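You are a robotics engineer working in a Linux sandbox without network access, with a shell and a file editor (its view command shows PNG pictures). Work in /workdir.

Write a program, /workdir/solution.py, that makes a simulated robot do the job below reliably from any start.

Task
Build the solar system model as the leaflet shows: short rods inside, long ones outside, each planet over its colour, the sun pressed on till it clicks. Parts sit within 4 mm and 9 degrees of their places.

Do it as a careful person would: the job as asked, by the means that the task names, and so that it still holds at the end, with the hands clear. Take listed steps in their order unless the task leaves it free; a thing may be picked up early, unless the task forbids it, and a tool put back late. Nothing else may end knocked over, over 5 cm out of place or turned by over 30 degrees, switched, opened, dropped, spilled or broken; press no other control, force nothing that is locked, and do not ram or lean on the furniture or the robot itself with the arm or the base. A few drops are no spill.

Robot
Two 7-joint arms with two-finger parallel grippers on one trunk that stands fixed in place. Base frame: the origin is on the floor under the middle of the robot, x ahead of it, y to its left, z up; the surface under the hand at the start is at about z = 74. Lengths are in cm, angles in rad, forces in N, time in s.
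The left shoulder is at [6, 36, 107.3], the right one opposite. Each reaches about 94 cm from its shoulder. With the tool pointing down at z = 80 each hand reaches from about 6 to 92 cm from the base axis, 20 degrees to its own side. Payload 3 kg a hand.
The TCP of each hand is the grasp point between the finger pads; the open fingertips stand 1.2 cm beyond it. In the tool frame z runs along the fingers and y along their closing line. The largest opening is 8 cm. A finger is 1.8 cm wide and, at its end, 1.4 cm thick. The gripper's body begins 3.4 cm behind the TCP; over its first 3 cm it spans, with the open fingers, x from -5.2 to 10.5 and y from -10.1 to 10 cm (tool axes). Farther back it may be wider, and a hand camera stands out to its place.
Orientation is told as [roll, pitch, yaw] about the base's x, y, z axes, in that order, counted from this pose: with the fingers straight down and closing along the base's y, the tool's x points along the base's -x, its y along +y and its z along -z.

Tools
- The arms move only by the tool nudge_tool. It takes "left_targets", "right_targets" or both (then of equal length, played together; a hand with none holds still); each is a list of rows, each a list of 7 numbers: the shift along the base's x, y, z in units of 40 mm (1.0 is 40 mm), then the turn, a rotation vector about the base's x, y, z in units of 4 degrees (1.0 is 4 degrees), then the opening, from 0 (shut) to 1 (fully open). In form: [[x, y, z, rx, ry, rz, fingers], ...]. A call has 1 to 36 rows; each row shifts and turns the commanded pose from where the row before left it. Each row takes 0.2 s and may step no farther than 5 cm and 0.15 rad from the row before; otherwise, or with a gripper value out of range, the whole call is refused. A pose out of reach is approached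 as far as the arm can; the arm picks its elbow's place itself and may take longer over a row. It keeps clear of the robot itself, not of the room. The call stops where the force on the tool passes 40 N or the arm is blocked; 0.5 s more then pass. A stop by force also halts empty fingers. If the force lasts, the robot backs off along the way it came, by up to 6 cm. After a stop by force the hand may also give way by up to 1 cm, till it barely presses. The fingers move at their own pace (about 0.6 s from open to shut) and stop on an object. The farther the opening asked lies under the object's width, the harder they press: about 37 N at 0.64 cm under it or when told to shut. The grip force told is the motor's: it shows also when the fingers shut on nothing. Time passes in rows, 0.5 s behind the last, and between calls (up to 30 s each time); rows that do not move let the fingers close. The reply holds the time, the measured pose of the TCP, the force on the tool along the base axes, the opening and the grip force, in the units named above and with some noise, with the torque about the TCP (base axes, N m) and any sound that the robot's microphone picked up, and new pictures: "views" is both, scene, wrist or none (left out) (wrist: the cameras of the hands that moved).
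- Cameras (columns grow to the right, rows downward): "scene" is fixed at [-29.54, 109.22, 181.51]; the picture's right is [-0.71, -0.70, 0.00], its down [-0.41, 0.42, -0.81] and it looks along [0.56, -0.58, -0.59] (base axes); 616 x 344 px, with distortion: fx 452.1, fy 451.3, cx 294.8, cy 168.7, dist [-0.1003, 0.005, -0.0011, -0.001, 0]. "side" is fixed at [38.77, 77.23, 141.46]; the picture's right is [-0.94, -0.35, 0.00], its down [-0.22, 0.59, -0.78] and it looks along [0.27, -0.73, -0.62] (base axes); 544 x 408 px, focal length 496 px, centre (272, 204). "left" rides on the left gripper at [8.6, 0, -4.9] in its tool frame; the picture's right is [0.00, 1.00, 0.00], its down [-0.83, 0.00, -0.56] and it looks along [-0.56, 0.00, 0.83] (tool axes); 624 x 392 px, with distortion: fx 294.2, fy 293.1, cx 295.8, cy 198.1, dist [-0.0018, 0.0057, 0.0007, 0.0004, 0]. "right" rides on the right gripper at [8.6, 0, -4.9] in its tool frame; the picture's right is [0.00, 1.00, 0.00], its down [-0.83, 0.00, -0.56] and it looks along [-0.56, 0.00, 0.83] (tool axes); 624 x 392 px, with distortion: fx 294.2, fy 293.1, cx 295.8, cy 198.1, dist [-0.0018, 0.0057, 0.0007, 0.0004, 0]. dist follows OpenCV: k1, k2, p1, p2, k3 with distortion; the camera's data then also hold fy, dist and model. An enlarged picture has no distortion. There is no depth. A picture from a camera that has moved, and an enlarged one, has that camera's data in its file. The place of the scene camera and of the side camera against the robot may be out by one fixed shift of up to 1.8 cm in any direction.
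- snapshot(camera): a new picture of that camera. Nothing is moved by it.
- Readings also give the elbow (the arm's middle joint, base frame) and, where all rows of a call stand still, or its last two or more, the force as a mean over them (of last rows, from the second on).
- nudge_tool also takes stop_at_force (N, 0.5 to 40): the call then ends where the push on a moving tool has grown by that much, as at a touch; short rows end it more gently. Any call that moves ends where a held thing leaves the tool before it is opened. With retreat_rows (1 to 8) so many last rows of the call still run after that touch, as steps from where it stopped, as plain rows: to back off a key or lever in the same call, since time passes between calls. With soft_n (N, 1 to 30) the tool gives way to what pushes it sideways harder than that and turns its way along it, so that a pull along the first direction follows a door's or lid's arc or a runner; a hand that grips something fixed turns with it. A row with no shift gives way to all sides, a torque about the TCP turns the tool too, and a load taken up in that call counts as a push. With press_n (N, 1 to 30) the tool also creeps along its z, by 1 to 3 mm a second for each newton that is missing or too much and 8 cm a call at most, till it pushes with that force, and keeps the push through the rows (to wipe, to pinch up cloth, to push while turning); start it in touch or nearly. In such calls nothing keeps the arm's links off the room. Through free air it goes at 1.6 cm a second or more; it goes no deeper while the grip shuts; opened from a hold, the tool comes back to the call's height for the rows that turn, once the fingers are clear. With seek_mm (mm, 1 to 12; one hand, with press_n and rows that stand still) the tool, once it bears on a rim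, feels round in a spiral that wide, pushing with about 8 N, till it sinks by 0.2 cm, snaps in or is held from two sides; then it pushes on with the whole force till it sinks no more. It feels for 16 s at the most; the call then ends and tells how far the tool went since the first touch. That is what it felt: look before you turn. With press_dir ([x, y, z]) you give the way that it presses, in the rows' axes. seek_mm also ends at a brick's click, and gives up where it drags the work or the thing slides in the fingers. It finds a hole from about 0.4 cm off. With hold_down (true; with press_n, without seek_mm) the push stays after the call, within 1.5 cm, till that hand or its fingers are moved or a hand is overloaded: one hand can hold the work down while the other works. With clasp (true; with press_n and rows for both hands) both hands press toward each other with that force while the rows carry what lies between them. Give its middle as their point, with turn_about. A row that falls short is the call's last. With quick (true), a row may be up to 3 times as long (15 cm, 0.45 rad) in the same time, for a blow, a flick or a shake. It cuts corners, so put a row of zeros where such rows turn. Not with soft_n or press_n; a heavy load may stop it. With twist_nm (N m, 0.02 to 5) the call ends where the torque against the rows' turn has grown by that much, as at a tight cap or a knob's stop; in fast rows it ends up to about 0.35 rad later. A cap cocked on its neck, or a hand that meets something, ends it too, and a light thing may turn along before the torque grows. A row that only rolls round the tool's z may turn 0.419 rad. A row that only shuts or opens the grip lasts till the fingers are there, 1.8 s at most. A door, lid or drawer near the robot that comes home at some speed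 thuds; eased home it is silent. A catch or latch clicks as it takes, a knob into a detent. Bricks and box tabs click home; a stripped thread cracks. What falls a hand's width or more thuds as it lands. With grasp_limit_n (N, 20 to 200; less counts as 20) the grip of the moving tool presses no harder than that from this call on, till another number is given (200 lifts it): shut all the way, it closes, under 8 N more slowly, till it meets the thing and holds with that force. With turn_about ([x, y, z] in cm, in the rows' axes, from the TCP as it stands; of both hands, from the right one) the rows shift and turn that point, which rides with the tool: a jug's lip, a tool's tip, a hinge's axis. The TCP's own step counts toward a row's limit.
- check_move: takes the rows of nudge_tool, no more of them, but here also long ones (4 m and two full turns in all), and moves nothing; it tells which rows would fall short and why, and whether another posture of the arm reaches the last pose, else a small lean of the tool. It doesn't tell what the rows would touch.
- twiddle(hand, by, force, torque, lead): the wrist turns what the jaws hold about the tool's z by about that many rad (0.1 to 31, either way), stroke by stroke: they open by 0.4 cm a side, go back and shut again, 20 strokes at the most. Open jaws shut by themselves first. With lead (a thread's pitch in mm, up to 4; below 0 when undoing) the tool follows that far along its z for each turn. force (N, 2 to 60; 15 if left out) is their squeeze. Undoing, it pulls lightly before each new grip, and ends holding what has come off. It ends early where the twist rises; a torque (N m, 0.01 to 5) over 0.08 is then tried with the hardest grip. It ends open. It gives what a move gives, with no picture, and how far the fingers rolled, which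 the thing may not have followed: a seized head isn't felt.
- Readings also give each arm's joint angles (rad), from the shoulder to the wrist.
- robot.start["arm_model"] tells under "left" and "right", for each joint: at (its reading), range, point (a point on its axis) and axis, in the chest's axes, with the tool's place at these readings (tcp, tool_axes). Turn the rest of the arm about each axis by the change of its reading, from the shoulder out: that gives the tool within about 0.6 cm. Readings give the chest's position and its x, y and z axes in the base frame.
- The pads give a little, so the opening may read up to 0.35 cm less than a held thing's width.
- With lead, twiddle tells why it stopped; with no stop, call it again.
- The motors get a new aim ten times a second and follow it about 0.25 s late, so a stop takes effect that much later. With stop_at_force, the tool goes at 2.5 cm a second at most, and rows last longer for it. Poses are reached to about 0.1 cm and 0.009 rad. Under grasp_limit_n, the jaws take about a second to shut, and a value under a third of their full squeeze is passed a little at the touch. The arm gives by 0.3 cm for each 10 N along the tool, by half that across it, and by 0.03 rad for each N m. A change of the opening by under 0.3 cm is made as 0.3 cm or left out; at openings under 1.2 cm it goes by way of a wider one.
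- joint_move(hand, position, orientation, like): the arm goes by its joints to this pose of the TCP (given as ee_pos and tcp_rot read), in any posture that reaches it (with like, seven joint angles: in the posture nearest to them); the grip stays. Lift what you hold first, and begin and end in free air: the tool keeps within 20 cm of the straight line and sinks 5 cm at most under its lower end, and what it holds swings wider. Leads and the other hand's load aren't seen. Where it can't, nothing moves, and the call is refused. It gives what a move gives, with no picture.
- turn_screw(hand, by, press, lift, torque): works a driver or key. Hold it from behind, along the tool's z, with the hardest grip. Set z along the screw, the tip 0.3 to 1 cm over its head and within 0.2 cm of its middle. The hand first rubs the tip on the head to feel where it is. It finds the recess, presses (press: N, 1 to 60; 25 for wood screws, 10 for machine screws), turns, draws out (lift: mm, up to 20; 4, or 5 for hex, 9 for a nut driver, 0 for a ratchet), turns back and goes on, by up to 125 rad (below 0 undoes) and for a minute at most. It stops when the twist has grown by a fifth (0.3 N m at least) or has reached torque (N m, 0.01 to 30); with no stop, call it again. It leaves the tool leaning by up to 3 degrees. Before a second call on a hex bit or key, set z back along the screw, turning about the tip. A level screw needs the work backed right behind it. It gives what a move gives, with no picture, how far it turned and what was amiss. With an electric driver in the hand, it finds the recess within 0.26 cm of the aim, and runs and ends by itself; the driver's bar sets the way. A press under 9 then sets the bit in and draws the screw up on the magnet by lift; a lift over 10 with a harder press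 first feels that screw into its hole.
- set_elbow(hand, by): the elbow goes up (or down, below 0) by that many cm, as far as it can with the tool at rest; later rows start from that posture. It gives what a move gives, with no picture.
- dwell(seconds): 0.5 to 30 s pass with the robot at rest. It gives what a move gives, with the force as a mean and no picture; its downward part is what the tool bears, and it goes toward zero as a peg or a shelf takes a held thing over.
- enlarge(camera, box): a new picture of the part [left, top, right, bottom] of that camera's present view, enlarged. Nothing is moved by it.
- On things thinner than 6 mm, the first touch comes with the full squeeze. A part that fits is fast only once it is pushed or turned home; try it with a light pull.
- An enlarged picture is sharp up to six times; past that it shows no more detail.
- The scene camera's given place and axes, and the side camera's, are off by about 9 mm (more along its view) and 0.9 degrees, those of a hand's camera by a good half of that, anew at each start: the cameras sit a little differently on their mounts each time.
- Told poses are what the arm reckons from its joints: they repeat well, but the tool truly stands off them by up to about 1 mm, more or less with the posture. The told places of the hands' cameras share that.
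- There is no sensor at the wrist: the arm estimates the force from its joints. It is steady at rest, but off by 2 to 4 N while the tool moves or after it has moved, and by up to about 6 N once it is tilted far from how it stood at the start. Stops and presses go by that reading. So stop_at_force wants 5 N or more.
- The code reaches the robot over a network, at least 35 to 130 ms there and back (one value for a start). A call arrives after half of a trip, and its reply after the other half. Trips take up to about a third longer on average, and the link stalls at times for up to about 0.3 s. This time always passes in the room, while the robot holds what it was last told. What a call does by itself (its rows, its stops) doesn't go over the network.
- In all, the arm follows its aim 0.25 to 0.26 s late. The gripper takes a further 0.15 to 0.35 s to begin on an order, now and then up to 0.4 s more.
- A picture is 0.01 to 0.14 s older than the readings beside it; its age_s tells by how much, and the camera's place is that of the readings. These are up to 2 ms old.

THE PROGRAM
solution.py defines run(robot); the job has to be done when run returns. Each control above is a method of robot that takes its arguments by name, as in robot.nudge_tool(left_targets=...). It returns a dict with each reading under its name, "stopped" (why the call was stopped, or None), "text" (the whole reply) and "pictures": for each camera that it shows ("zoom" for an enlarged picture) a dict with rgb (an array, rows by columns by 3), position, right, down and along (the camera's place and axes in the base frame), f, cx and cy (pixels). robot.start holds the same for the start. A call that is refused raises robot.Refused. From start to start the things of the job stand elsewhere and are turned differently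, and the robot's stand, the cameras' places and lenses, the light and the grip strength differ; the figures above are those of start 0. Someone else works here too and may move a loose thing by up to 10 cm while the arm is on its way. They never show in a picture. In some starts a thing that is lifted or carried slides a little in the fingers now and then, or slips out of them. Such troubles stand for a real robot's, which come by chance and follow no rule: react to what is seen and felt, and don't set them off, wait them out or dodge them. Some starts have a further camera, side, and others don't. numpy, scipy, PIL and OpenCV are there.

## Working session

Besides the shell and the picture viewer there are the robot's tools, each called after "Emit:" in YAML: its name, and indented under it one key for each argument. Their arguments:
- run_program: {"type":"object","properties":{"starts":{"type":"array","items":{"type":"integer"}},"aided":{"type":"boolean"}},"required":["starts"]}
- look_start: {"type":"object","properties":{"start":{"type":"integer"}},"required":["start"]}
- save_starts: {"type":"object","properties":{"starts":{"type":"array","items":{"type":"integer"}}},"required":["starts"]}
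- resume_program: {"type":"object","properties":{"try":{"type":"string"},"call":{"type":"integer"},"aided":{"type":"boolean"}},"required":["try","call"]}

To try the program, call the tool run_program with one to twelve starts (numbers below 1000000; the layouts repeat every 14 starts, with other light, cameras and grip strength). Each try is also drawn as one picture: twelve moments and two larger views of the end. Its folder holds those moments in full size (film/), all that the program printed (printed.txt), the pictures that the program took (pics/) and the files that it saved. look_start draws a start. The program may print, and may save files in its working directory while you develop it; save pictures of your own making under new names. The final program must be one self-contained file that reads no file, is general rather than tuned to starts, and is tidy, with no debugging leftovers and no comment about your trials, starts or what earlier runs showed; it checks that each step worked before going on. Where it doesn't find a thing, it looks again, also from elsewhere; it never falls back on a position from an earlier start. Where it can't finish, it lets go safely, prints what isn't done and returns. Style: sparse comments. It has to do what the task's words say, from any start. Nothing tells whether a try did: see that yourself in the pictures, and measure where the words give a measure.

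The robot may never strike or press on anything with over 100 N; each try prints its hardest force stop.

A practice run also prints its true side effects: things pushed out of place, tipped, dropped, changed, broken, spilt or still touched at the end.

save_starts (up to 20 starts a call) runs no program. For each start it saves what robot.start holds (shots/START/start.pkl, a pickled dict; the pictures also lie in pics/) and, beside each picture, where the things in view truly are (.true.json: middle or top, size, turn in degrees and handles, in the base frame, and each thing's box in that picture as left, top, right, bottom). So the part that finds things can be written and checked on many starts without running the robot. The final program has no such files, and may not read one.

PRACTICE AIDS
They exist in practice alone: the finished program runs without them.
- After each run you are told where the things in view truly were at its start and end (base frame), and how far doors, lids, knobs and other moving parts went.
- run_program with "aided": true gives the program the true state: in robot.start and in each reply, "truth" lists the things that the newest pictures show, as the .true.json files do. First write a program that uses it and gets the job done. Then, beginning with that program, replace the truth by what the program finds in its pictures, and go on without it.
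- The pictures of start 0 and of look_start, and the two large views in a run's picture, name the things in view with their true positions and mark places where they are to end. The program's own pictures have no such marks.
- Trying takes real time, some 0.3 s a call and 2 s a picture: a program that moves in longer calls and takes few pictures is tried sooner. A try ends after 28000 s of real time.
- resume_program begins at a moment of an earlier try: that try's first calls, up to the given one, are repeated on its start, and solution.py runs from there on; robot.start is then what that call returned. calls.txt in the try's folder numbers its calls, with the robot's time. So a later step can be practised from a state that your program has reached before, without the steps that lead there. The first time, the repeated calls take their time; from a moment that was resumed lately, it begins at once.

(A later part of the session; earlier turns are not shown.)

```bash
            store = np.mean([rod.pos for rod in rods if rod.pos is not None] or [table.base[:3]], 0)
            shoulder = min((arm.shoulder for arm in self.arms), key=lambda s: dist(s, store))
            steps += [(table.sockets[k], rods) for k in sorted(group, key=lambda k: -dist(table.sockets[k].top, shoulder))]
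            steps += [(table.rods[k], [table.parts[k + 1]]) for k in group]
        return steps

    def work(self):
        steps = self.steps()
        for _ in range(3):
            for goal, candidates in steps:
                if goal not in self.done:
                    if not self.fill(goal, candidates):
                        return
                    self.done.append(goal)
            self.audit(steps)
            if len(self.done) == len(steps):
                return

    def put_down(self, arm):
        """Rests what the hand still holds on a free place and lets go."""
        part = arm.held
        spot = self.table.flat_spots(part, part.pos, 1)[0]
        own = part.balls()
        under = arm.pos[2] - min((own[:, 2] - own[:, 3]).min(), arm.pos[2] - 1.5)
        self.travel(arm, spot.top + (under + 8) * UP, arm.rot)
        self.sink(arm, spot.top[2] + under)
        arm.held = None
        arm.fingers(part.width + 1.3)
        part.lose()
        self.rise(arm, LOOK_HEIGHT)

    def finish(self):
        if self.table is None:
            return print("not done: the whole model")
        for arm in sorted(self.arms, key=lambda arm: not arm.held):
            with suppress(Trouble, self.robot.Refused):
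                if arm.held:
                    self.put_down(arm)
            with suppress(Trouble, self.robot.Refused):
                self.travel(arm, *arm.home, False)
        left = [parts[0].name for goal, parts in self.steps() if goal not in self.done]
        print("not done: " + ", ".join(left) if left else "the model is built")
        if not self.clicked:
            print("the sun's click was not heard")


def run(robot):
    builder = Builder(robot)
    try:
        builder.survey()
        builder.work()
    except (Trouble, robot.Refused) as trouble:
        print(trouble)
    builder.finish()
E
python3 - <<'E'
from ed import *
sub(J,'''                return self.search(part) if part.last is not None or not self.spare(candidates) else None
        parts =''','''                self.search(part)
            if part.pos is None:
                raise Trouble(f"{part.name} is not in sight")
            if self.table.part_at(goal) in candidates:
                return
        parts =''')
sub('a_head.py','# The kit, in cm.','TABLE_Z = 74.0\n\n# The kit, in cm.')
fn('b_arm.py','bear','''
    def keep(self, pos, axis):
        """Notes how the held part sits in the fingers."""
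        self.held.pos, self.held.axis, self.hold = pos, axis, ((pos - self.pos) @ self.rot, axis @ self.rot)

    def bear(self, part, pos):
        """The fingers have shut on the part and drawn it to their middle."""
        self.held, self.heard_click = part, False
        self.keep(pos - self.rot[:, 1] * ((pos + part.grip * part.axis - self.pos) @ self.rot[:, 1]), part.axis)
        self.skin = part.skin and (part.skin[0] @ self.rot, part.skin[1])
''')
sub('b_arm.py','''        self.read(reply)
        return reply

    def follow''','''        self.read(reply)
        self.heard_click |= any(line.startswith("heard") and ("snap" in line or "click" in line) for line in reply["text"].split("\\n"))
        return reply

    def follow''')
sub('b_arm.py','''        self.held = self.hold = self.skin = None
''','''        self.held = self.hold = self.skin = None
        self.heard_click = False
''')
s=open('/workdir/src/b_arm.py').read().rstrip('\n')+'''

    def chart(self, at=None, radius=None):
        """The same, in the frame of the table's map, which each arm reckons a little off."""
        shot = self.look(None if at is None else at + self.offset, radius)
        shot.pos, shot.tool = shot.pos - self.offset, (self.pos - self.offset, self.rot)
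        return shot
'''
open('/workdir/src/b_arm.py','w').write(s)
fn('h_close.py','measure_ball','''
def measure_ball(shot, part, guess, reach, slack):
    """Seeks the ball within reach across the view and slack along it. Gives its middle and a score."""
    way = unit(guess - shot.pos)
    frame, centre = np.array([*across(way), way]), guess
    for half, step, depth in ((reach, 0.09, span_of(slack, 0.3)), (0.09, 0.03, span_of(0.3, 0.1))):
        centres = centre + grid(span_of(half, step), span_of(half, step), depth) @ frame
        score = agreement(shot, [ball_outline(shot, centres, part.radius, 32)]) - 0.08 * np.minimum(np.abs((centres - guess) @ way), 1)
        centre = centres[score.argmax()]
    x, _ = fit_edges([shot], lambda x, s: [ball_outline(s, centre + x @ frame, part.radius)], np.zeros(3), [0.2, 0.2, 0.1], (2.5, 1.5))
    centre = centre + x @ frame
    return centre, score.max() * min(2 * np.sqrt(tint_match(shot, part, centre[None])[0]), 1)
''')
sub('f_parts.py','''    def balls(self, pos=None, axis=None):''','''    def lose(self):
        self.pos, self.spot, self.last, self.inspected = None, None, self.pos, False

    def balls(self, pos=None, axis=None):''')
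sub('f_parts.py','Part(name, ROD_R, length / 2, inspected=True)','Part(name, ROD_R, length / 2)')
sub('f_parts.py','base, [], [], np.zeros((0, 4))','base, kit(), [], np.zeros((0, 4))')
sub('f_parts.py','''    def unclaimed(self''','''    def load(self):
        """All that may hide the base's print."""
        return self.balls()[len(base_balls(self.base)):] + [0, 0, 0, 0.1]

    def free_view(self, target, radius, aside, part=None):
        """A way from the target to an eye that sees it at a slant, with nothing between."""
        ways = 19 * UP + aside * ring(12)
        return ways[(ways[:, 0] + 30 * screened(target + ways, target, radius, self.balls(part))).argmin()]

    def goal_of(self, ball):
        return ([self.pin] + self.rods)[self.parts.index(ball)]

    def unclaimed(self''')
sub('f_parts.py','''                part.pos = part.spot.seat(part)
''','''                part.pos = with_base(part.pos, self.base, base)
''')
sub('i_plan.py','''    def plans(self, part, spot, pos=None, axis=None):''','''    def grips(self, part):
        """Plans for taking hold of a part and leaving it where it is."""
        costs = [(arm, self.take_costs(arm, part, part.pos, UP)) for arm in self.arms]
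        return [Plan(cost[k], arm, part, part.spot, self.rots[k], self.rots[k], 0.0, UP)
                for arm, cost in costs for k in cost.argsort()[:3] if np.isfinite(cost[k])]

    def plans(self, part, spot, pos=None, axis=None):''')
sub('i_plan.py','''        return sorted(moves, key=lambda m: m.cost)''','''        return moves''')
sub('i_plan.py','on its way there; the best first.','on its way there.')
sub(J,'self.planner().plans(part, spot, in_place=True)','self.planner().grips(part)')
sub('t_log.py',"_wrap(Builder,'find_hole',lambda s,r,a:_log('  find_hole',_f(a.hold[1]),a.held.true_axis))","_wrap(Builder,'examine',lambda s,r,a:_log('  examine',_f(a.hold[0]),_f(a.hold[1]),a.held.true_axis))\n_wrap(Builder,'confirm',lambda s,r,a,p:_log('  seated',p.name,_f(r),round(float(p.tilt))))\n_wrap(Builder,'reseat',lambda s,r,p:_log('  RESEAT',p.name))\n_wrap(Arm,'unwind',lambda s,r:_S['n']>3 and _log('  UNWIND',s.side))\n_wrap(Builder,'search',lambda s,r,p:_log('  SEARCH',p.name,p.pos is not None and _f(p.pos),_f(p.axis) if p.axis is not None else 0))")
sub('t_log.py',"try: _load(_R(robot),_STATE).work() if _STATE else _run(_R(robot))","try:\n        if _STATE: B=_load(_R(robot),_STATE); B.work(); B.finish()\n        else: _run(_R(robot))")
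sub('t_log.py',"_logfn('roll_of'","_logfn('loose_poses',lambda r,*a:[(round(f[0],2),_f(f[1]),_f(f[2])) for f in r])\n_logfn('roll_of'")
E
python3 mk.py t_log.py && python3 -m pyflakes solution.py 2>&1 | head; cat > /tmp/a.py <<'E'
import sys,time; sys.path.insert(0,'/workdir')
from dv import *
import solution as S, core
for run in ('026_start17','026_start24'):
    B=S._load(None,f'/workdir/runs/{run}/state50.pkl'); T=B.table
    for s in [s for s in logshots(run) if s.n>52 and s.grain<1.1]:
        for p in (T.parts[9],T.parts[13]):
            t=time.time(); r=core.loose_poses(T,s,p)
            print(s.n,p.name,f'{time.time()-t:.1f}s',[(round(float(f[0]),2),f[1][:2].round(1).tolist(),'up' if f[2][2] else round(np.degrees(np.arctan2(f[2][1],f[2][0])))) for f in r])
E
python3 /tmp/a.py
```

```text
112 0.74 0.74 0.74 0.74 0.76 0.81
python3.13: No module named pyflakes
67 a short rod 1.5s [(0.81, [76.0, -10.4], 150), (0.78, [63.0, -0.8], 97)]
67 a long rod 1.4s [(0.73, [62.8, 0.6], 95), (0.67, [64.8, -6.0], 120)]
85 a short rod 1.0s [(0.81, [65.4, -6.4], 122), (0.78, [62.8, -0.2], 95)]
85 a long rod 1.1s [(0.75, [65.4, -6.6], 122), (0.73, [63.2, 0.2], 88)]
104 a short rod 0.9s [(0.77, [67.0, 11.0], 50), (0.76, [63.6, 4.4], 70)]
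104 a long rod 0.8s [(0.72, [67.2, 11.2], 50), (0.71, [63.8, 4.8], 68)]
102 a short rod 0.9s [(0.78, [62.7, 11.1], 95), (0.77, [67.3, 21.3], 48)]
102 a long rod 0.8s [(0.74, [62.9, 11.3], 100), (0.73, [64.5, 5.1], 110)]
119 a short rod 1.1s [(0.84, [84.9, 33.7], 138), (0.77, [76.5, 26.1], 7)]
119 a long rod 1.0s [(0.72, [85.5, 32.3], 138), (0.69, [76.5, 26.1], 5), (0.3, [82.5, 35.1], 'up')]
```

```bash
cd /workdir && wc -l src/*.py && cat mk.py ed.py
```

```text
  114 src/a_head.py
  211 src/b_arm.py
   69 src/c_shot.py
  167 src/d_fit.py
   68 src/e_base.py
  182 src/f_parts.py
  114 src/g_find.py
  128 src/h_close.py
  161 src/i_plan.py
  650 src/j_build.py
 1864 total
import sys,glob
s=''.join(open(f).read() for f in sorted(glob.glob('/workdir/src/*.py')))
open('/workdir/core.py','w').write(s)
for t in sys.argv[1:]: s+='\n\n'+open(t).read()
open('/workdir/solution.py','w').write(s)
def sub(f,a,b):
    p='/workdir/src/'+f if not f.startswith('t_') else '/workdir/'+f
    s=open(p).read(); assert s.count(a)==1,(f,a,s.count(a)); open(p,'w').write(s.replace(a,b))
def fn(f,name,new):
    """replace a whole def (top-level or method) by name"""
    import re
    p='/workdir/src/'+f; L=open(p).read().split('\n')
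    i=[k for k,l in enumerate(L) if re.match(rf'\s*def {name}\(',l)]; assert len(i)==1,(name,i); i=i[0]
    ind=len(L[i])-len(L[i].lstrip()); j=i+1
    while j<len(L) and (not L[j].strip() or len(L[j])-len(L[j].lstrip())>ind): j+=1
    while not L[j-1].strip(): j-=1
    open(p,'w').write('\n'.join(L[:i]+(new.strip('\n').split('\n') if new else [])+L[j+(0 if new else 1):]))
J='j_build.py'
```

```bash
cd /workdir && cat src/a_head.py src/b_arm.py src/c_shot.py src/d_fit.py
```

```text
"""Builds the solar system model in the leaflet's order: sun, short rods, inner planets, long rods, outer planets."""
from contextlib import suppress
from dataclasses import dataclass, replace

import cv2
import numpy as np
from scipy.optimize import least_squares
from scipy.spatial.transform import Rotation

UP = np.array([0.0, 0.0, 1.0])

TABLE_Z = 74.0

# The kit, in cm. Heights on the base count from its printed plate.
BASE_R, BASE_H, MAT_H = 15.0, 1.8, 0.6
ORBITS = np.array([5.2, 6.4, 7.6, 8.8, 10.1, 11.3, 12.5, 13.7])
SOCKET_TURNS = np.radians(180 + 137.5 * np.arange(8))
SOCKET_H, SOCKET_R, SPOT_R = 1.5, 0.78, 1.27
POST_H, POST_R, PIN_H = 5.5, 0.9, 2.0
ROD_R, SHORT, LONG = 0.4, 5.5, 9.0
HOLDER_H, HOLDER_R, RIM_R = 2.0, 1.1, 0.55
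PEG_H, PEG_R = 0.6, 0.42
RING_R, RING_DROP = 2.9, 0.55

# The middle of the grooves in the finger pads, in the tool frame.
POCKET = np.array([0.0, 0.0, 0.33])


class Trouble(Exception):
    """A step did not work."""


def unit(v):
    v = np.asarray(v, float)
    return v / np.maximum(np.linalg.norm(v, axis=-1, keepdims=True), 1e-9)


def dist(a, b=0.0):
    return np.linalg.norm(np.asarray(a, float) - b, axis=-1)


def angle(a, b):
    return np.degrees(np.arccos(np.clip((unit(a) * unit(b)).sum(-1), -1, 1)))


def turn(vec):
    return Rotation.from_rotvec(vec).as_matrix()


def turn_of(matrix):
    return Rotation.from_matrix(matrix).as_rotvec()


def about(axis, a):
    """Rotation matrices about the x, y or z axis (0, 1, 2) for an array of angles."""
    a = np.asarray(a, float)
    i, j = (axis + 1) % 3, (axis + 2) % 3
    m = np.zeros(a.shape + (3, 3))
    m[..., axis, axis] = 1
    m[..., i, i] = m[..., j, j] = np.cos(a)
    m[..., j, i] = np.sin(a)
    m[..., i, j] = -np.sin(a)
    return m


def swing(a, b):
    """The shortest turn from direction a to direction b, as a rotation vector."""
    axis = np.cross(a, b)
    if dist(axis) < 1e-6:
        axis = across(a)[0]
    return unit(axis) * np.radians(angle(a, b))


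def across(v):
    """Two unit vectors square to v and to each other."""
    v = unit(v)
    a = unit(np.cross(v, np.where(np.abs(v[..., 2:]) < 0.9, UP, [1.0, 0, 0])))
    return a, np.cross(v, a)


def attitude(heading, lean):
    """Tool axes with the camera on the side of heading and the fingers leaning that way (degrees)."""
    return about(2, np.radians(heading)) @ about(1, -np.radians(lean)) @ np.diag([1.0, -1, -1])


def ring(n):
    a = np.arange(n) * 2 * np.pi / n
    return np.stack([np.cos(a), np.sin(a), 0 * a], -1)


def globe(n):
    """Evenly spread directions."""
    z, a = np.linspace(1, -1, n), np.arange(n) * np.pi * (3 - np.sqrt(5))
    return np.c_[np.sqrt(1 - z * z) * np.cos(a), np.sqrt(1 - z * z) * np.sin(a), z]


def around(axes, n):
    """For each axis, n directions square to it."""
    a, b = (v[..., None, :] for v in across(axes))
    return ring(n)[:, :1] * a + ring(n)[:, 1:2] * b


def span_of(half, step):
    return np.arange(-int(half / step + 1e-6), int(half / step + 1e-6) + 1) * step


def grid(*axes):
    return np.stack(np.meshgrid(*axes, indexing="ij"), -1).reshape(-1, len(axes))


def chain(a, b, radius):
    """Balls (x, y, z, r) that fill a bar from a to b."""
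    points = np.linspace(a, b, int(dist(a, b) / (1.2 * radius)) + 2)
    return np.c_[points, np.full(len(points), radius)]


# ---------------------------------------------------------------- the gripper's shape

def gripper_boxes(width):
    """Middles, half sizes and axes of boxes that hold the gripper, in the tool frame."""
    w = width / 2
    boxes = [((0, 0, -4.7), (2.2, 10.3, 1.4), 0), ((0, 0, -8.5), (3.1, 10.3, 2.5), 0),
             ((-4.05, 0, -6.1), (1.15, 1.6, 1.8), 0), ((8.75, 0, -6.5), (1.3, 1.4, 1.3), -34),
             ((5.2, 0, -8.45), (2.7, 0.6, 0.6), -22), ((0, 0, -17), (4.5, 4.5, 6), 0)]
    for s in (1, -1):
        boxes += [((0, s * (w + 0.7), 0.1), (0.9, 0.7, 1.1), 0), ((0, s * (w + 1.4), -1.6), (1.0, 0.7, 0.6), 0),
                  ((0, s * (w + 1.5), -2.8), (1.05, 1.2, 0.6), 0)]
    middles, halves, tilts = (np.array(column, float) for column in zip(*boxes))
    return middles, halves, about(1, np.radians(tilts))


def gripper_points(width, per_edge=2):
    middles, halves, axes = gripper_boxes(width)
    lattice = grid(*[np.linspace(-1, 1, per_edge)] * 3)
    return (middles[:, None] + np.einsum("bij,bkj->bki", axes, halves[:, None] * lattice)).reshape(-1, 3)


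def gripper_gap(points, width):
    """Distance of points (tool frame) from the gripper."""
    gap = np.full(points.shape[:-1], np.inf)
    for middle, half, axes in zip(*gripper_boxes(width)):
        gap = np.minimum(gap, dist(np.maximum(np.abs((points - middle) @ axes) - half, 0)))
    return gap


# ---------------------------------------------------------------- one arm

class Arm:
    UPPER, FORE, ELBOW, WRIST, TOOL = 31.6, 38.4, 8.25, 8.8, 20.7

    def __init__(self, robot, side):
        self.robot, self.side = robot, side
        self.sign = -1 if side == "left" else 1
        start = robot.start
        model = start["arm_model"][side]
        self.shoulder = np.array(start["chest position"]) + np.array(model["point"][0]) @ np.array(start["chest axes"])
        self.low, self.high = np.array(model["range"]).T
        self.held = self.hold = self.skin = None
        self.heard_click = False
        self.read(start)
        self.aim = (self.pos, self.rot)
        self.opening = 8.0
        self.home = (np.array([62.0, -60.0 * self.sign, 97.0]), attitude(-25 * self.sign, 25))
        self.lens = start["pictures"][side]
        pos, rot = told_pose(self.lens)
        self.mount = (self.rot.T @ (pos - self.pos), self.rot.T @ rot)
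        self.fix, self.mat, self.offset = np.zeros(6), None, np.zeros(3)

    def read(self, reply):
        side = self.side
        self.pos = np.array(reply[side + "_ee_pos"], float)
        self.rot = Rotation.from_euler("xyz", reply[side + "_tcp_rot"]).as_matrix() @ np.diag([-1.0, 1, -1])
        self.joints = np.array(reply[side + "_joint angles"], float)
        self.force = np.array(reply[side + "_wrist_force"], float)
        self.width = reply[side + "_gripper_width"]
        if self.held:
            self.held.pos, self.held.axis = self.pos + self.rot @ self.hold[0], self.rot @ self.hold[1]

    def keep(self, pos, axis):
        """Notes how the held part sits in the fingers."""
        self.held.pos, self.held.axis, self.hold = pos, axis, ((pos - self.pos) @ self.rot, axis @ self.rot)

    def bear(self, part, pos):
        """The fingers have shut on the part and drawn it to their middle."""
        self.held, self.heard_click = part, False
        self.keep(pos - self.rot[:, 1] * ((pos + part.grip * part.axis - self.pos) @ self.rot[:, 1]), part.axis)
        self.skin = part.skin and (part.skin[0] @ self.rot, part.skin[1])

    def posture(self, pos, rot):
        """For each pose: the strain of the easiest posture (inf if there is none), its joint angles and its wrist."""
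        pos, rot = np.reshape(pos, (-1, 3)), np.reshape(rot, (-1, 3, 3))
        q7 = np.linspace(self.low[6] + 0.08, self.high[6] - 0.08, 80)
        frame = rot[:, None] @ about(2, -self.sign * q7)
        span = pos[:, None] - frame @ np.array([-self.WRIST, 0, self.TOOL]) - self.shoulder
        a, b, length = np.hypot(self.ELBOW, self.UPPER), np.hypot(self.ELBOW, self.FORE), dist(span)
        straight = np.arctan2(self.ELBOW, self.UPPER) + np.arctan2(self.ELBOW, self.FORE)
        q4 = straight + np.arccos(np.clip((length ** 2 - a * a - b * b) / (2 * a * b), -1, 1))
        vx = self.ELBOW * (np.cos(q4) - 1) - self.UPPER * np.sin(q4)
        vz = self.ELBOW * np.sin(q4) + self.UPPER * np.cos(q4) + self.FORE
        local = np.einsum("nmij,nmi->nmj", frame, span)
        sine = -local[..., 1] / vx
        q5 = np.arcsin(np.clip(sine, -1, 1))
        q5 = np.stack([q5, np.copysign(np.pi, q5) - q5])
        q6 = (np.arctan2(vx * np.cos(q5), vz) - np.arctan2(local[..., 0], local[..., 2]) + 2) % (2 * np.pi) - 2
        upper = frame @ about(1, -q6) @ about(2, -q5) @ about(1, -q4)
        line = unit(span)
        swivel = angle(np.cross(upper[..., 2], line), np.cross(UP, line))
        slack = a + b - length
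        margin = np.minimum(np.minimum(q6 - self.low[5], self.high[5] - q6), self.high[3] - q4)
        strain = ((swivel / 40) ** 2 + (q5 / 1.8) ** 2 + 0.5 / np.maximum(slack, 0.01) + 0.06 / np.maximum(margin, 0.01)
                  + 0.06 / np.minimum(q7 - self.low[6], self.high[6] - q7))
        # An upright upper arm lets the shoulder wind up.
        strain = strain + (np.maximum(0.25 - (upper[..., 2] * unit(span * [1, 1, 0])).sum(-1), 0) / 0.15) ** 2
        strain = np.where((np.abs(sine) < 1) & (slack > 0.35) & (margin > 0.08) & (swivel < 60) & (np.abs(q5) < 2.6),
                          strain, np.inf)
        n = np.arange(len(pos))
        branch, k = np.divmod(strain.transpose(1, 0, 2).reshape(len(pos), -1).argmin(1), len(q7))
        top = upper[branch, n, k]
        joints = np.c_[np.arctan2(top[:, 1, 2], top[:, 0, 2]), np.arccos(top[:, 2, 2]), np.arctan2(top[:, 2, 1], -top[:, 2, 0]),
                       q4[n, k], q5[branch, n, k], q6[branch, n, k], q7[k]]
        return strain[branch, n, k], joints * [self.sign, 1, self.sign, 1, self.sign, 1, 1], self.shoulder + span[n, k]

    def strain(self, pos, rot):
        return self.posture(pos, rot)[0]

    def path(self, poses, step=2.6, begin=None):
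        """Eased straight legs through the poses; each winds the wrist the way that its last joint allows."""
        (p0, r0), q0 = (self.aim, self.joints[6]) if begin is None else (begin, self.posture(*begin)[1][0, 6])
        legs = []
        for p1, r1 in poses:
            tip = swing(r0[:, 2], r1[:, 2])
            twist = turn_of((turn(tip) @ r0).T @ r1)[2]
            if dist(tip) + abs(twist) > 0.05:
                strain, joints, _ = self.posture(p1, r1)
                if np.isfinite(strain[0]):
                    q1 = joints[0, 6]
                    twist += 2 * np.pi * np.round((self.sign * (q1 - q0) - twist) / (2 * np.pi))
                    q0 = q1
            least = max(dist(p1, p0) / step, np.hypot(dist(tip), twist) / 0.125, 1)
            n = int(np.ceil(least)) + (2 if least > 1.5 else 0)
            pace = np.minimum(np.minimum(np.arange(n) + 1, n - np.arange(n)) / 2.0, 1)
            s = np.cumsum(pace)[:, None] / pace.sum()
            legs.append((p0 + s * (p1 - p0), turn(s * tip) @ r0 @ about(2, s[:, 0] * twist)))
            p0, r0 = np.asarray(p1, float), r1
        return legs

    def rows(self, positions, rotations):
        shifts = np.diff(np.r_[[self.aim[0]], positions], axis=0) / 4
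        before = np.r_[[self.aim[1]], rotations[:-1]]
        turns = np.degrees(turn_of(rotations @ before.transpose(0, 2, 1))) / 4
        return np.c_[shifts, turns, np.full(len(shifts), self.opening / 8)].tolist()

    def can_follow(self, legs):
        positions, rotations = (np.concatenate(part) for part in zip(*legs))
        ends = np.cumsum([len(leg[0]) for leg in legs]) - 1
        keep = np.union1d(ends, np.linspace(0, ends[-1], 36 - len(ends)).astype(int))
        try:
            reply = self.robot.check_move(**{self.side + "_targets": self.rows(positions[keep], rotations[keep])})
        except self.robot.Refused:
            return False
        return "every row is in reach" in reply["text"]

    def call(self, rows, **options):
        reply = self.robot.nudge_tool(**{self.side + "_targets": rows}, **options)
        self.read(reply)
        self.heard_click |= any(line.startswith("heard") and ("snap" in line or "click" in line) for line in reply["text"].split("\n"))
        return reply

    def follow(self, legs, free=True, **options):
        """Runs the legs and comes to rest. Gives the last reply."""
        positions, rotations = (np.concatenate(part) for part in zip(*legs))
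        positions, rotations = np.r_[positions, [positions[-1]] * 2], np.r_[rotations, [rotations[-1]] * 2]
        ends = list(np.cumsum([len(leg[0]) for leg in legs])[:-1]) + [len(positions)]
        done = 0
        while done < len(positions):
            end = max([e for e in ends if done < e <= done + 36], default=done + min(36, (len(positions) - done) // 2))
            reply = self.call(self.rows(positions[done:end], rotations[done:end]), **options)
            self.aim, done = (positions[end - 1], rotations[end - 1]), end
            if reply["stopped"]:
                self.aim = (self.pos, self.rot)
                return reply
        if free:
            # The arm stops a little off its aim, at random; a lasting offset means that the aim is elsewhere.
            shift, tip = self.pos - self.aim[0], turn_of(self.rot @ self.aim[1].T)
            self.aim = (self.aim[0] + shift * (1 if dist(shift) > 0.25 else 0.3),
                        turn(tip * (1 if dist(tip) > 0.025 else 0.3)) @ self.aim[1])
        return reply

    def move(self, pos, rot=None, step=2.6, **options):
        return self.follow(self.path([(np.asarray(pos, float), self.aim[1] if rot is None else rot)], step), **options)

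    def shift(self, by, **options):
        return self.move(self.aim[0] + by, **options)

    def unwind(self):
        """Goes home by its joints, into the easiest posture there."""
        pos, rot = self.home
        turned = Rotation.from_matrix(rot @ np.diag([-1.0, 1, -1])).as_euler("xyz")
        self.read(self.robot.joint_move(hand=self.side, position=pos.tolist(), orientation=turned.tolist(),
                                        like=self.posture(pos, rot)[1][0].tolist()))
        self.aim = self.home

    def fingers(self, opening):
        self.opening = float(np.clip(opening, 0, 8))
        return self.call([[0] * 6 + [self.opening / 8]] * 2)

    def look(self, at=None, radius=None):
        """A picture of the hand's camera; with a place given, enlarged to a ball of that radius around it."""
        box = None
        if at is not None:
            wide = Shot(self, self.lens, True)
            rows, cols = self.lens["rgb"].shape[:2]
            half = np.clip(1.1 * wide.fx * radius / max(wide.local(at)[2], 1), rows / 10, rows / 2)
            half = np.array([half * cols / rows, half])
            middle = np.clip(wide.project(at), half, np.array([cols, rows]) - half)
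            box = np.r_[np.ceil(middle - half), np.floor(middle + half)].astype(int).tolist()
        if box is None:
            return Shot(self, self.robot.snapshot(camera=self.side)["pictures"][self.side])
        return Shot(self, self.robot.enlarge(camera=self.side, box=box)["pictures"]["zoom"])

    def chart(self, at=None, radius=None):
        """The same, in the frame of the table's map, which each arm reckons a little off."""
        shot = self.look(None if at is None else at + self.offset, radius)
        shot.pos, shot.tool = shot.pos - self.offset, (self.pos - self.offset, self.rot)
        return shot


# ---------------------------------------------------------------- pictures

def told_pose(picture):
    u, _, vt = np.linalg.svd(np.array([picture["right"], picture["down"], picture["along"]], float).T)
    return np.array(picture["position"], float), u @ vt


class Shot:
    """A hand camera's picture without distortion, with the tool's pose and the corrected camera pose."""

    def __init__(self, arm, picture, lens_only=False):
        self.fx, self.cx, self.cy = picture["f"], picture["cx"], picture["cy"]
        self.fy = picture.get("fy", self.fx)
        self.tool, self.mount, self.width, self.mat, self.slopes = (arm.pos, arm.rot), arm.mount, arm.width, arm.mat, None
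        self.grain = np.sqrt(self.fx / arm.lens["f"])
        self.correct(arm.fix)
        if not lens_only:
            self.rgb = np.ascontiguousarray(picture["rgb"], np.float32)
            if picture.get("dist") is not None:
                lens = np.array([[self.fx, 0, self.cx], [0, self.fy, self.cy], [0, 0, 1]])
                maps = cv2.initUndistortRectifyMap(lens, np.array(picture["dist"], float), None, lens,
                                                   self.rgb.shape[1::-1], cv2.CV_32FC1)
                self.rgb = cv2.remap(self.rgb, *maps, cv2.INTER_CUBIC, borderMode=cv2.BORDER_REPLICATE)
            self.soft = cv2.GaussianBlur(self.rgb, (0, 0), 0.8 * self.grain)

    def correct(self, fix):
        pos, rot = self.tool
        self.fix = fix
        self.pos = pos + rot @ (self.mount[0] + fix[:3])
        self.rot = rot @ self.mount[1] @ turn(fix[3:])
        return self

    def to_tool(self, points):
        return (points - self.tool[0]) @ self.tool[1]

    def from_tool(self, points):
        return self.tool[0] + points @ self.tool[1].T

    def local(self, points):
        return (points - self.pos) @ self.rot

    def project(self, points):
        p = self.local(points)
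        depth = np.maximum(p[..., 2], 0.1)
        return np.stack([self.cx + self.fx * p[..., 0] / depth, self.cy + self.fy * p[..., 1] / depth], -1)

    def ray(self, uv):
        x, y = (uv[..., 0] - self.cx) / self.fx, (uv[..., 1] - self.cy) / self.fy
        return unit(np.stack([x, y, np.ones_like(x)], -1) @ self.rot.T)

    def on_level(self, uv, z):
        ray = self.ray(uv)
        return self.pos + ray * ((z - self.pos[2]) / np.minimum(ray[..., 2:], -1e-3))

    def inside(self, uv, border=2):
        rows, cols = self.rgb.shape[:2]
        return (uv[..., 0] > border) & (uv[..., 0] < cols - 1 - border) & (uv[..., 1] > border) & (uv[..., 1] < rows - 1 - border)

    def pixels(self, uv, image=None):
        image = self.soft if image is None else image
        flat = np.asarray(uv, np.float32).reshape(-1, 2)
        padded = np.r_[flat, np.zeros((-len(flat) % 1024, 2), np.float32)].reshape(-1, 1024, 2)
        values = cv2.remap(image, padded, None, cv2.INTER_LINEAR, borderMode=cv2.BORDER_REPLICATE)
        return values.reshape((-1,) + image.shape[2:])[:len(flat)].reshape(uv.shape[:-1] + image.shape[2:])

    def colours(self, points, image=None):
        return self.pixels(self.project(points), image)


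# ---------------------------------------------------------------- fitting shapes to edges

def any_edge(profile):
    return dist(profile[:, 2:], profile[:, :-2]) / (0.012 * profile[:, 1:-1].sum(-1) + 2.0)


def dark_edge(profile):
    grey = np.log(np.maximum(profile.sum(-1), 0) + 30)
    return 13 * np.maximum(grey[:, 2:] - grey[:, :-2], 0)


def line_on_navy(profile):
    grey = profile.sum(-1)
    side = np.pad(grey, ((0, 0), (5, 5)), mode="edge")
    navy = np.median(profile[..., 2] - 1.02 * profile[..., 0], axis=1) > 0
    return (np.maximum(grey - np.maximum(side[:, :-10], side[:, 10:]), 0) * navy[:, None])[:, 1:-1] / 5


@dataclass
class Edge:
    """Points on an outline, the outline's direction there and the way out of the shape."""
    points: np.ndarray
    along: np.ndarray
    outward: np.ndarray
    response: object = any_edge
    in_front: bool = False


# The outlines take one pose or an array of them.

def circle(centre, radius, n, axis=UP):
    out = around(axis + 0 * centre, n)
    return Edge(centre[..., None, :] + radius * out, np.cross(axis[..., None, :], out), out)


def ball_outline(shot, centre, radius, n=48):
    way = centre - shot.pos
    near = np.minimum((radius / dist(way)) ** 2, 0.9)[..., None]
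    return circle(centre - near * way, radius * np.sqrt(1 - near[..., None]), n, unit(way))


def rod_outline(shot, foot, axis, begin, length, n=12):
    """The sides of a rod from begin cm over its foot on, its top, and its foot's end if that lies bare."""
    foot, axis = (v[..., None, :] for v in np.broadcast_arrays(foot, axis))
    way = foot - shot.pos
    way = way - axis * (way * axis).sum(-1, keepdims=True)
    near = np.minimum((ROD_R / np.maximum(dist(way), 1e-6)) ** 2, 1)[..., None]
    side = unit(np.cross(axis, way))
    out = np.repeat([1, -1], n)[:, None] * side
    t = np.tile(np.linspace(begin + 0.15, length - 0.15, n), 2)[:, None]
    edges = [Edge(foot + t * axis - near * way + ROD_R * np.sqrt(1 - near) * out, axis + 0 * out, out)]
    for t, sign in ((length - 0.07, 1), (0.07, -1))[:1 if begin else 2]:
        end = foot + t * axis
        facing = sign * ((shot.pos - end) * axis).sum(-1, keepdims=True) > 0
        a = np.linspace(0.15, np.pi - 0.15, n)[:, None]
        a = np.where(facing, 2 * a, -a)
        out = np.cos(a) * side + np.sin(a) * unit(way)
        edges.append(Edge(end + ROD_R * out, np.cross(axis, out), out))
    return edges


def holder_outline(foot, n=24):
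    return [circle(foot + HOLDER_H * UP, radius, k) for radius, k in ((HOLDER_R - 0.02, n), (RIM_R - 0.02, n // 2))]


def hidden(shot, points, balls=()):
    """Whether the camera's own fingers or one of the balls (x, y, z, r) lie before the points."""
    eye = shot.to_tool(shot.pos)
    way = shot.to_tool(points) - eye
    way = np.where(np.abs(way) < 1e-6, 1e-6, way)
    covered = np.zeros(points.shape[:-1], bool)
    middles, halves, _ = gripper_boxes(shot.width)
    for middle, half in zip(middles[6:], halves[6:] + 0.08):
        a, b = (middle - half - eye) / way, (middle + half - eye) / way
        near, far = np.minimum(a, b).max(-1), np.maximum(a, b).min(-1)
        covered |= (near < far) & (near < 1) & (far > 0)
    if len(balls):
        reach = balls[:, :3] - shot.pos
        along = unit(points - shot.pos) @ reach.T
        covered |= ((dist(reach) ** 2 - along ** 2 < balls[:, 3] ** 2) & (along > 0)
                    & (along < dist(points, shot.pos)[..., None])).any(-1)
    return covered


def agreement(shot, edges):
    """How well the picture's edges run along the outline, from -1 to 1."""
    if shot.slopes is None:
        logs = cv2.GaussianBlur(np.log(np.maximum(shot.soft, 0) + 20), (0, 0), 0.5 * shot.grain) * shot.grain
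        gx, gy = (cv2.Sobel(logs, -1, *order, scale=1 / 8) for order in ((1, 0), (0, 1)))
        xx, yy, xy = (gx * gx).sum(-1), (gy * gy).sum(-1), (gx * gy).sum(-1)
        shot.slopes = np.stack([yy - xx, -2 * xy], -1) / (xx + yy + 0.018 ** 2)[..., None]
    points, along = (np.concatenate([getattr(e, name) for e in edges], -2) for name in ("points", "along"))
    uv = shot.project(points)
    tx, ty = np.moveaxis(unit(shot.project(points + 0.02 * along) - uv), -1, 0)
    slopes, seen = shot.pixels(uv, shot.slopes), shot.inside(uv)
    value = slopes[..., 0] * (tx * tx - ty * ty) + 2 * slopes[..., 1] * tx * ty
    return (value * seen).sum(-1) / np.maximum(seen.sum(-1), 0.7 * seen.shape[-1])


def trace(shot, edge, span, balls):
    """Seeks the picture's edge across the outline. Gives places, normals, weights and what is in view."""
    uv = shot.project(edge.points)
    tangent = unit(shot.project(edge.points + 0.01 * edge.along) - uv)
    normal = tangent[:, ::-1] * [1, -1]
    normal *= np.sign(((shot.project(edge.points + 0.01 * edge.outward) - uv) * normal).sum(-1, keepdims=True))
    steps = np.arange(-span - 3, span + 3.01, 0.5)
    line = uv[:, None] + shot.grain * steps[:, None] * normal[:, None]
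    strength = edge.response(sum(shot.pixels(line + k * shot.grain * tangent[:, None]) for k in (-1, 0, 1)) / 3)
    steps = steps[1:-1]
    k = (strength * np.exp(-0.7 * (steps / span) ** 2) * (np.abs(steps) <= span)).argmax(1).clip(1, len(steps) - 2)
    a, b, c = (strength[np.arange(len(k)), k + j] for j in (-1, 0, 1))
    seen = shot.inside(uv, 3) & (edge.in_front or ~hidden(shot, edge.points, balls))
    peak = (b >= a) & (b >= c) & seen
    offset = steps[k] + 0.25 * (a - c) / np.minimum(a - 2 * b + c, -1e-6) * peak
    return uv + shot.grain * offset[:, None] * normal, normal / shot.grain, peak * np.clip(b - 0.5, 0, 1), seen


def fit_edges(shots, outline, start, spread, spans, balls=()):
    """Fits x so that the edges outline(x, shot) lie on the pictures' edges. Gives x and the share that then does."""
    x, start, share = np.array(start, float), np.array(start, float), 0.0
    for span in spans:
        marks = [[np.concatenate(part) for part in zip(*(trace(shot, e, span, balls) for e in outline(x, shot)))]
                 for shot in shots]
        weight, seen = (np.concatenate([mark[i] for mark in marks]) for i in (2, 3))

        def misses(y):
            points = [np.concatenate([e.points for e in outline(y, shot)]) for shot in shots]
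            return np.concatenate([((shot.project(p) - mark[0]) * mark[1]).sum(-1)
                                   for shot, p, mark in zip(shots, points, marks)])

        def cost(y):
            miss = misses(y) / max(0.25 * span, 0.5)
            return np.r_[np.sign(miss) * np.sqrt(weight * np.log1p(miss ** 2)), (y - start) / spread]

        x = least_squares(cost, x, x_scale=spread, max_nfev=10, ftol=1e-4).x
        share = (weight * (np.abs(misses(x)) < max(0.8, 0.4 * span))).sum() / max(seen.sum(), 16)
    return x, share


# ---------------------------------------------------------------- the camera's mount, from the finger pads

def pad_outline(shot):
    front, top, heel, back = 0.88, 1.05, -0.45, shot.width / 2 + 0.88
    inner, t = shot.width / 2 + 0.15, np.linspace(0.08, 0.92, 12)[:, None]
    points, along, outward = [], [], []
    for mirror in np.array([[1, 1, 1], [1, -1, 1]]):
        for a, b, out in np.array([((front, back, heel), (front, back, top), (0, 1, 0)),
                                   ((front, back - 0.06, heel), (-front, back - 0.06, heel), (0, 1, 0)),
                                   ((front, inner, top), (front, back, top), (0, 0, 1)),
                                   ((-front, inner, heel + 0.05), (-front, back - 0.1, heel + 0.05), (-1, 0, 0))]) * mirror:
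            points.append(a + t * (b - a))
            along.append(0 * t + unit(b - a))
            outward.append(0 * t + out)
    points, along, outward = (np.concatenate(part) @ shot.tool[1].T for part in (points, along, outward))
    return Edge(shot.tool[0] + points, along, outward, dark_edge, True)


def mount_from_pads(shot):
    pads = pad_outline(shot.correct(np.zeros(6)))
    shifts = grid(*[np.arange(-1.5, 1.51, 0.1)] * 3)
    grey = np.log(np.maximum(shot.soft.sum(-1), 0) + 30)
    moved, out = pads.points[::2] - (shifts @ shot.tool[1].T)[:, None], 0.1 * pads.outward[::2]
    contrast = shot.colours(moved + out, grey) - shot.colours(moved - out, grey)
    start = np.r_[shifts[contrast.clip(-0.3, 0.9).mean(1).argmax()], 0, 0, 0]
    return fit_edges([shot], lambda x, s: [pad_outline(s.correct(x))], start, [0.5] * 3 + [0.006] * 3, (4, 2.5, 1.5))[0]
```

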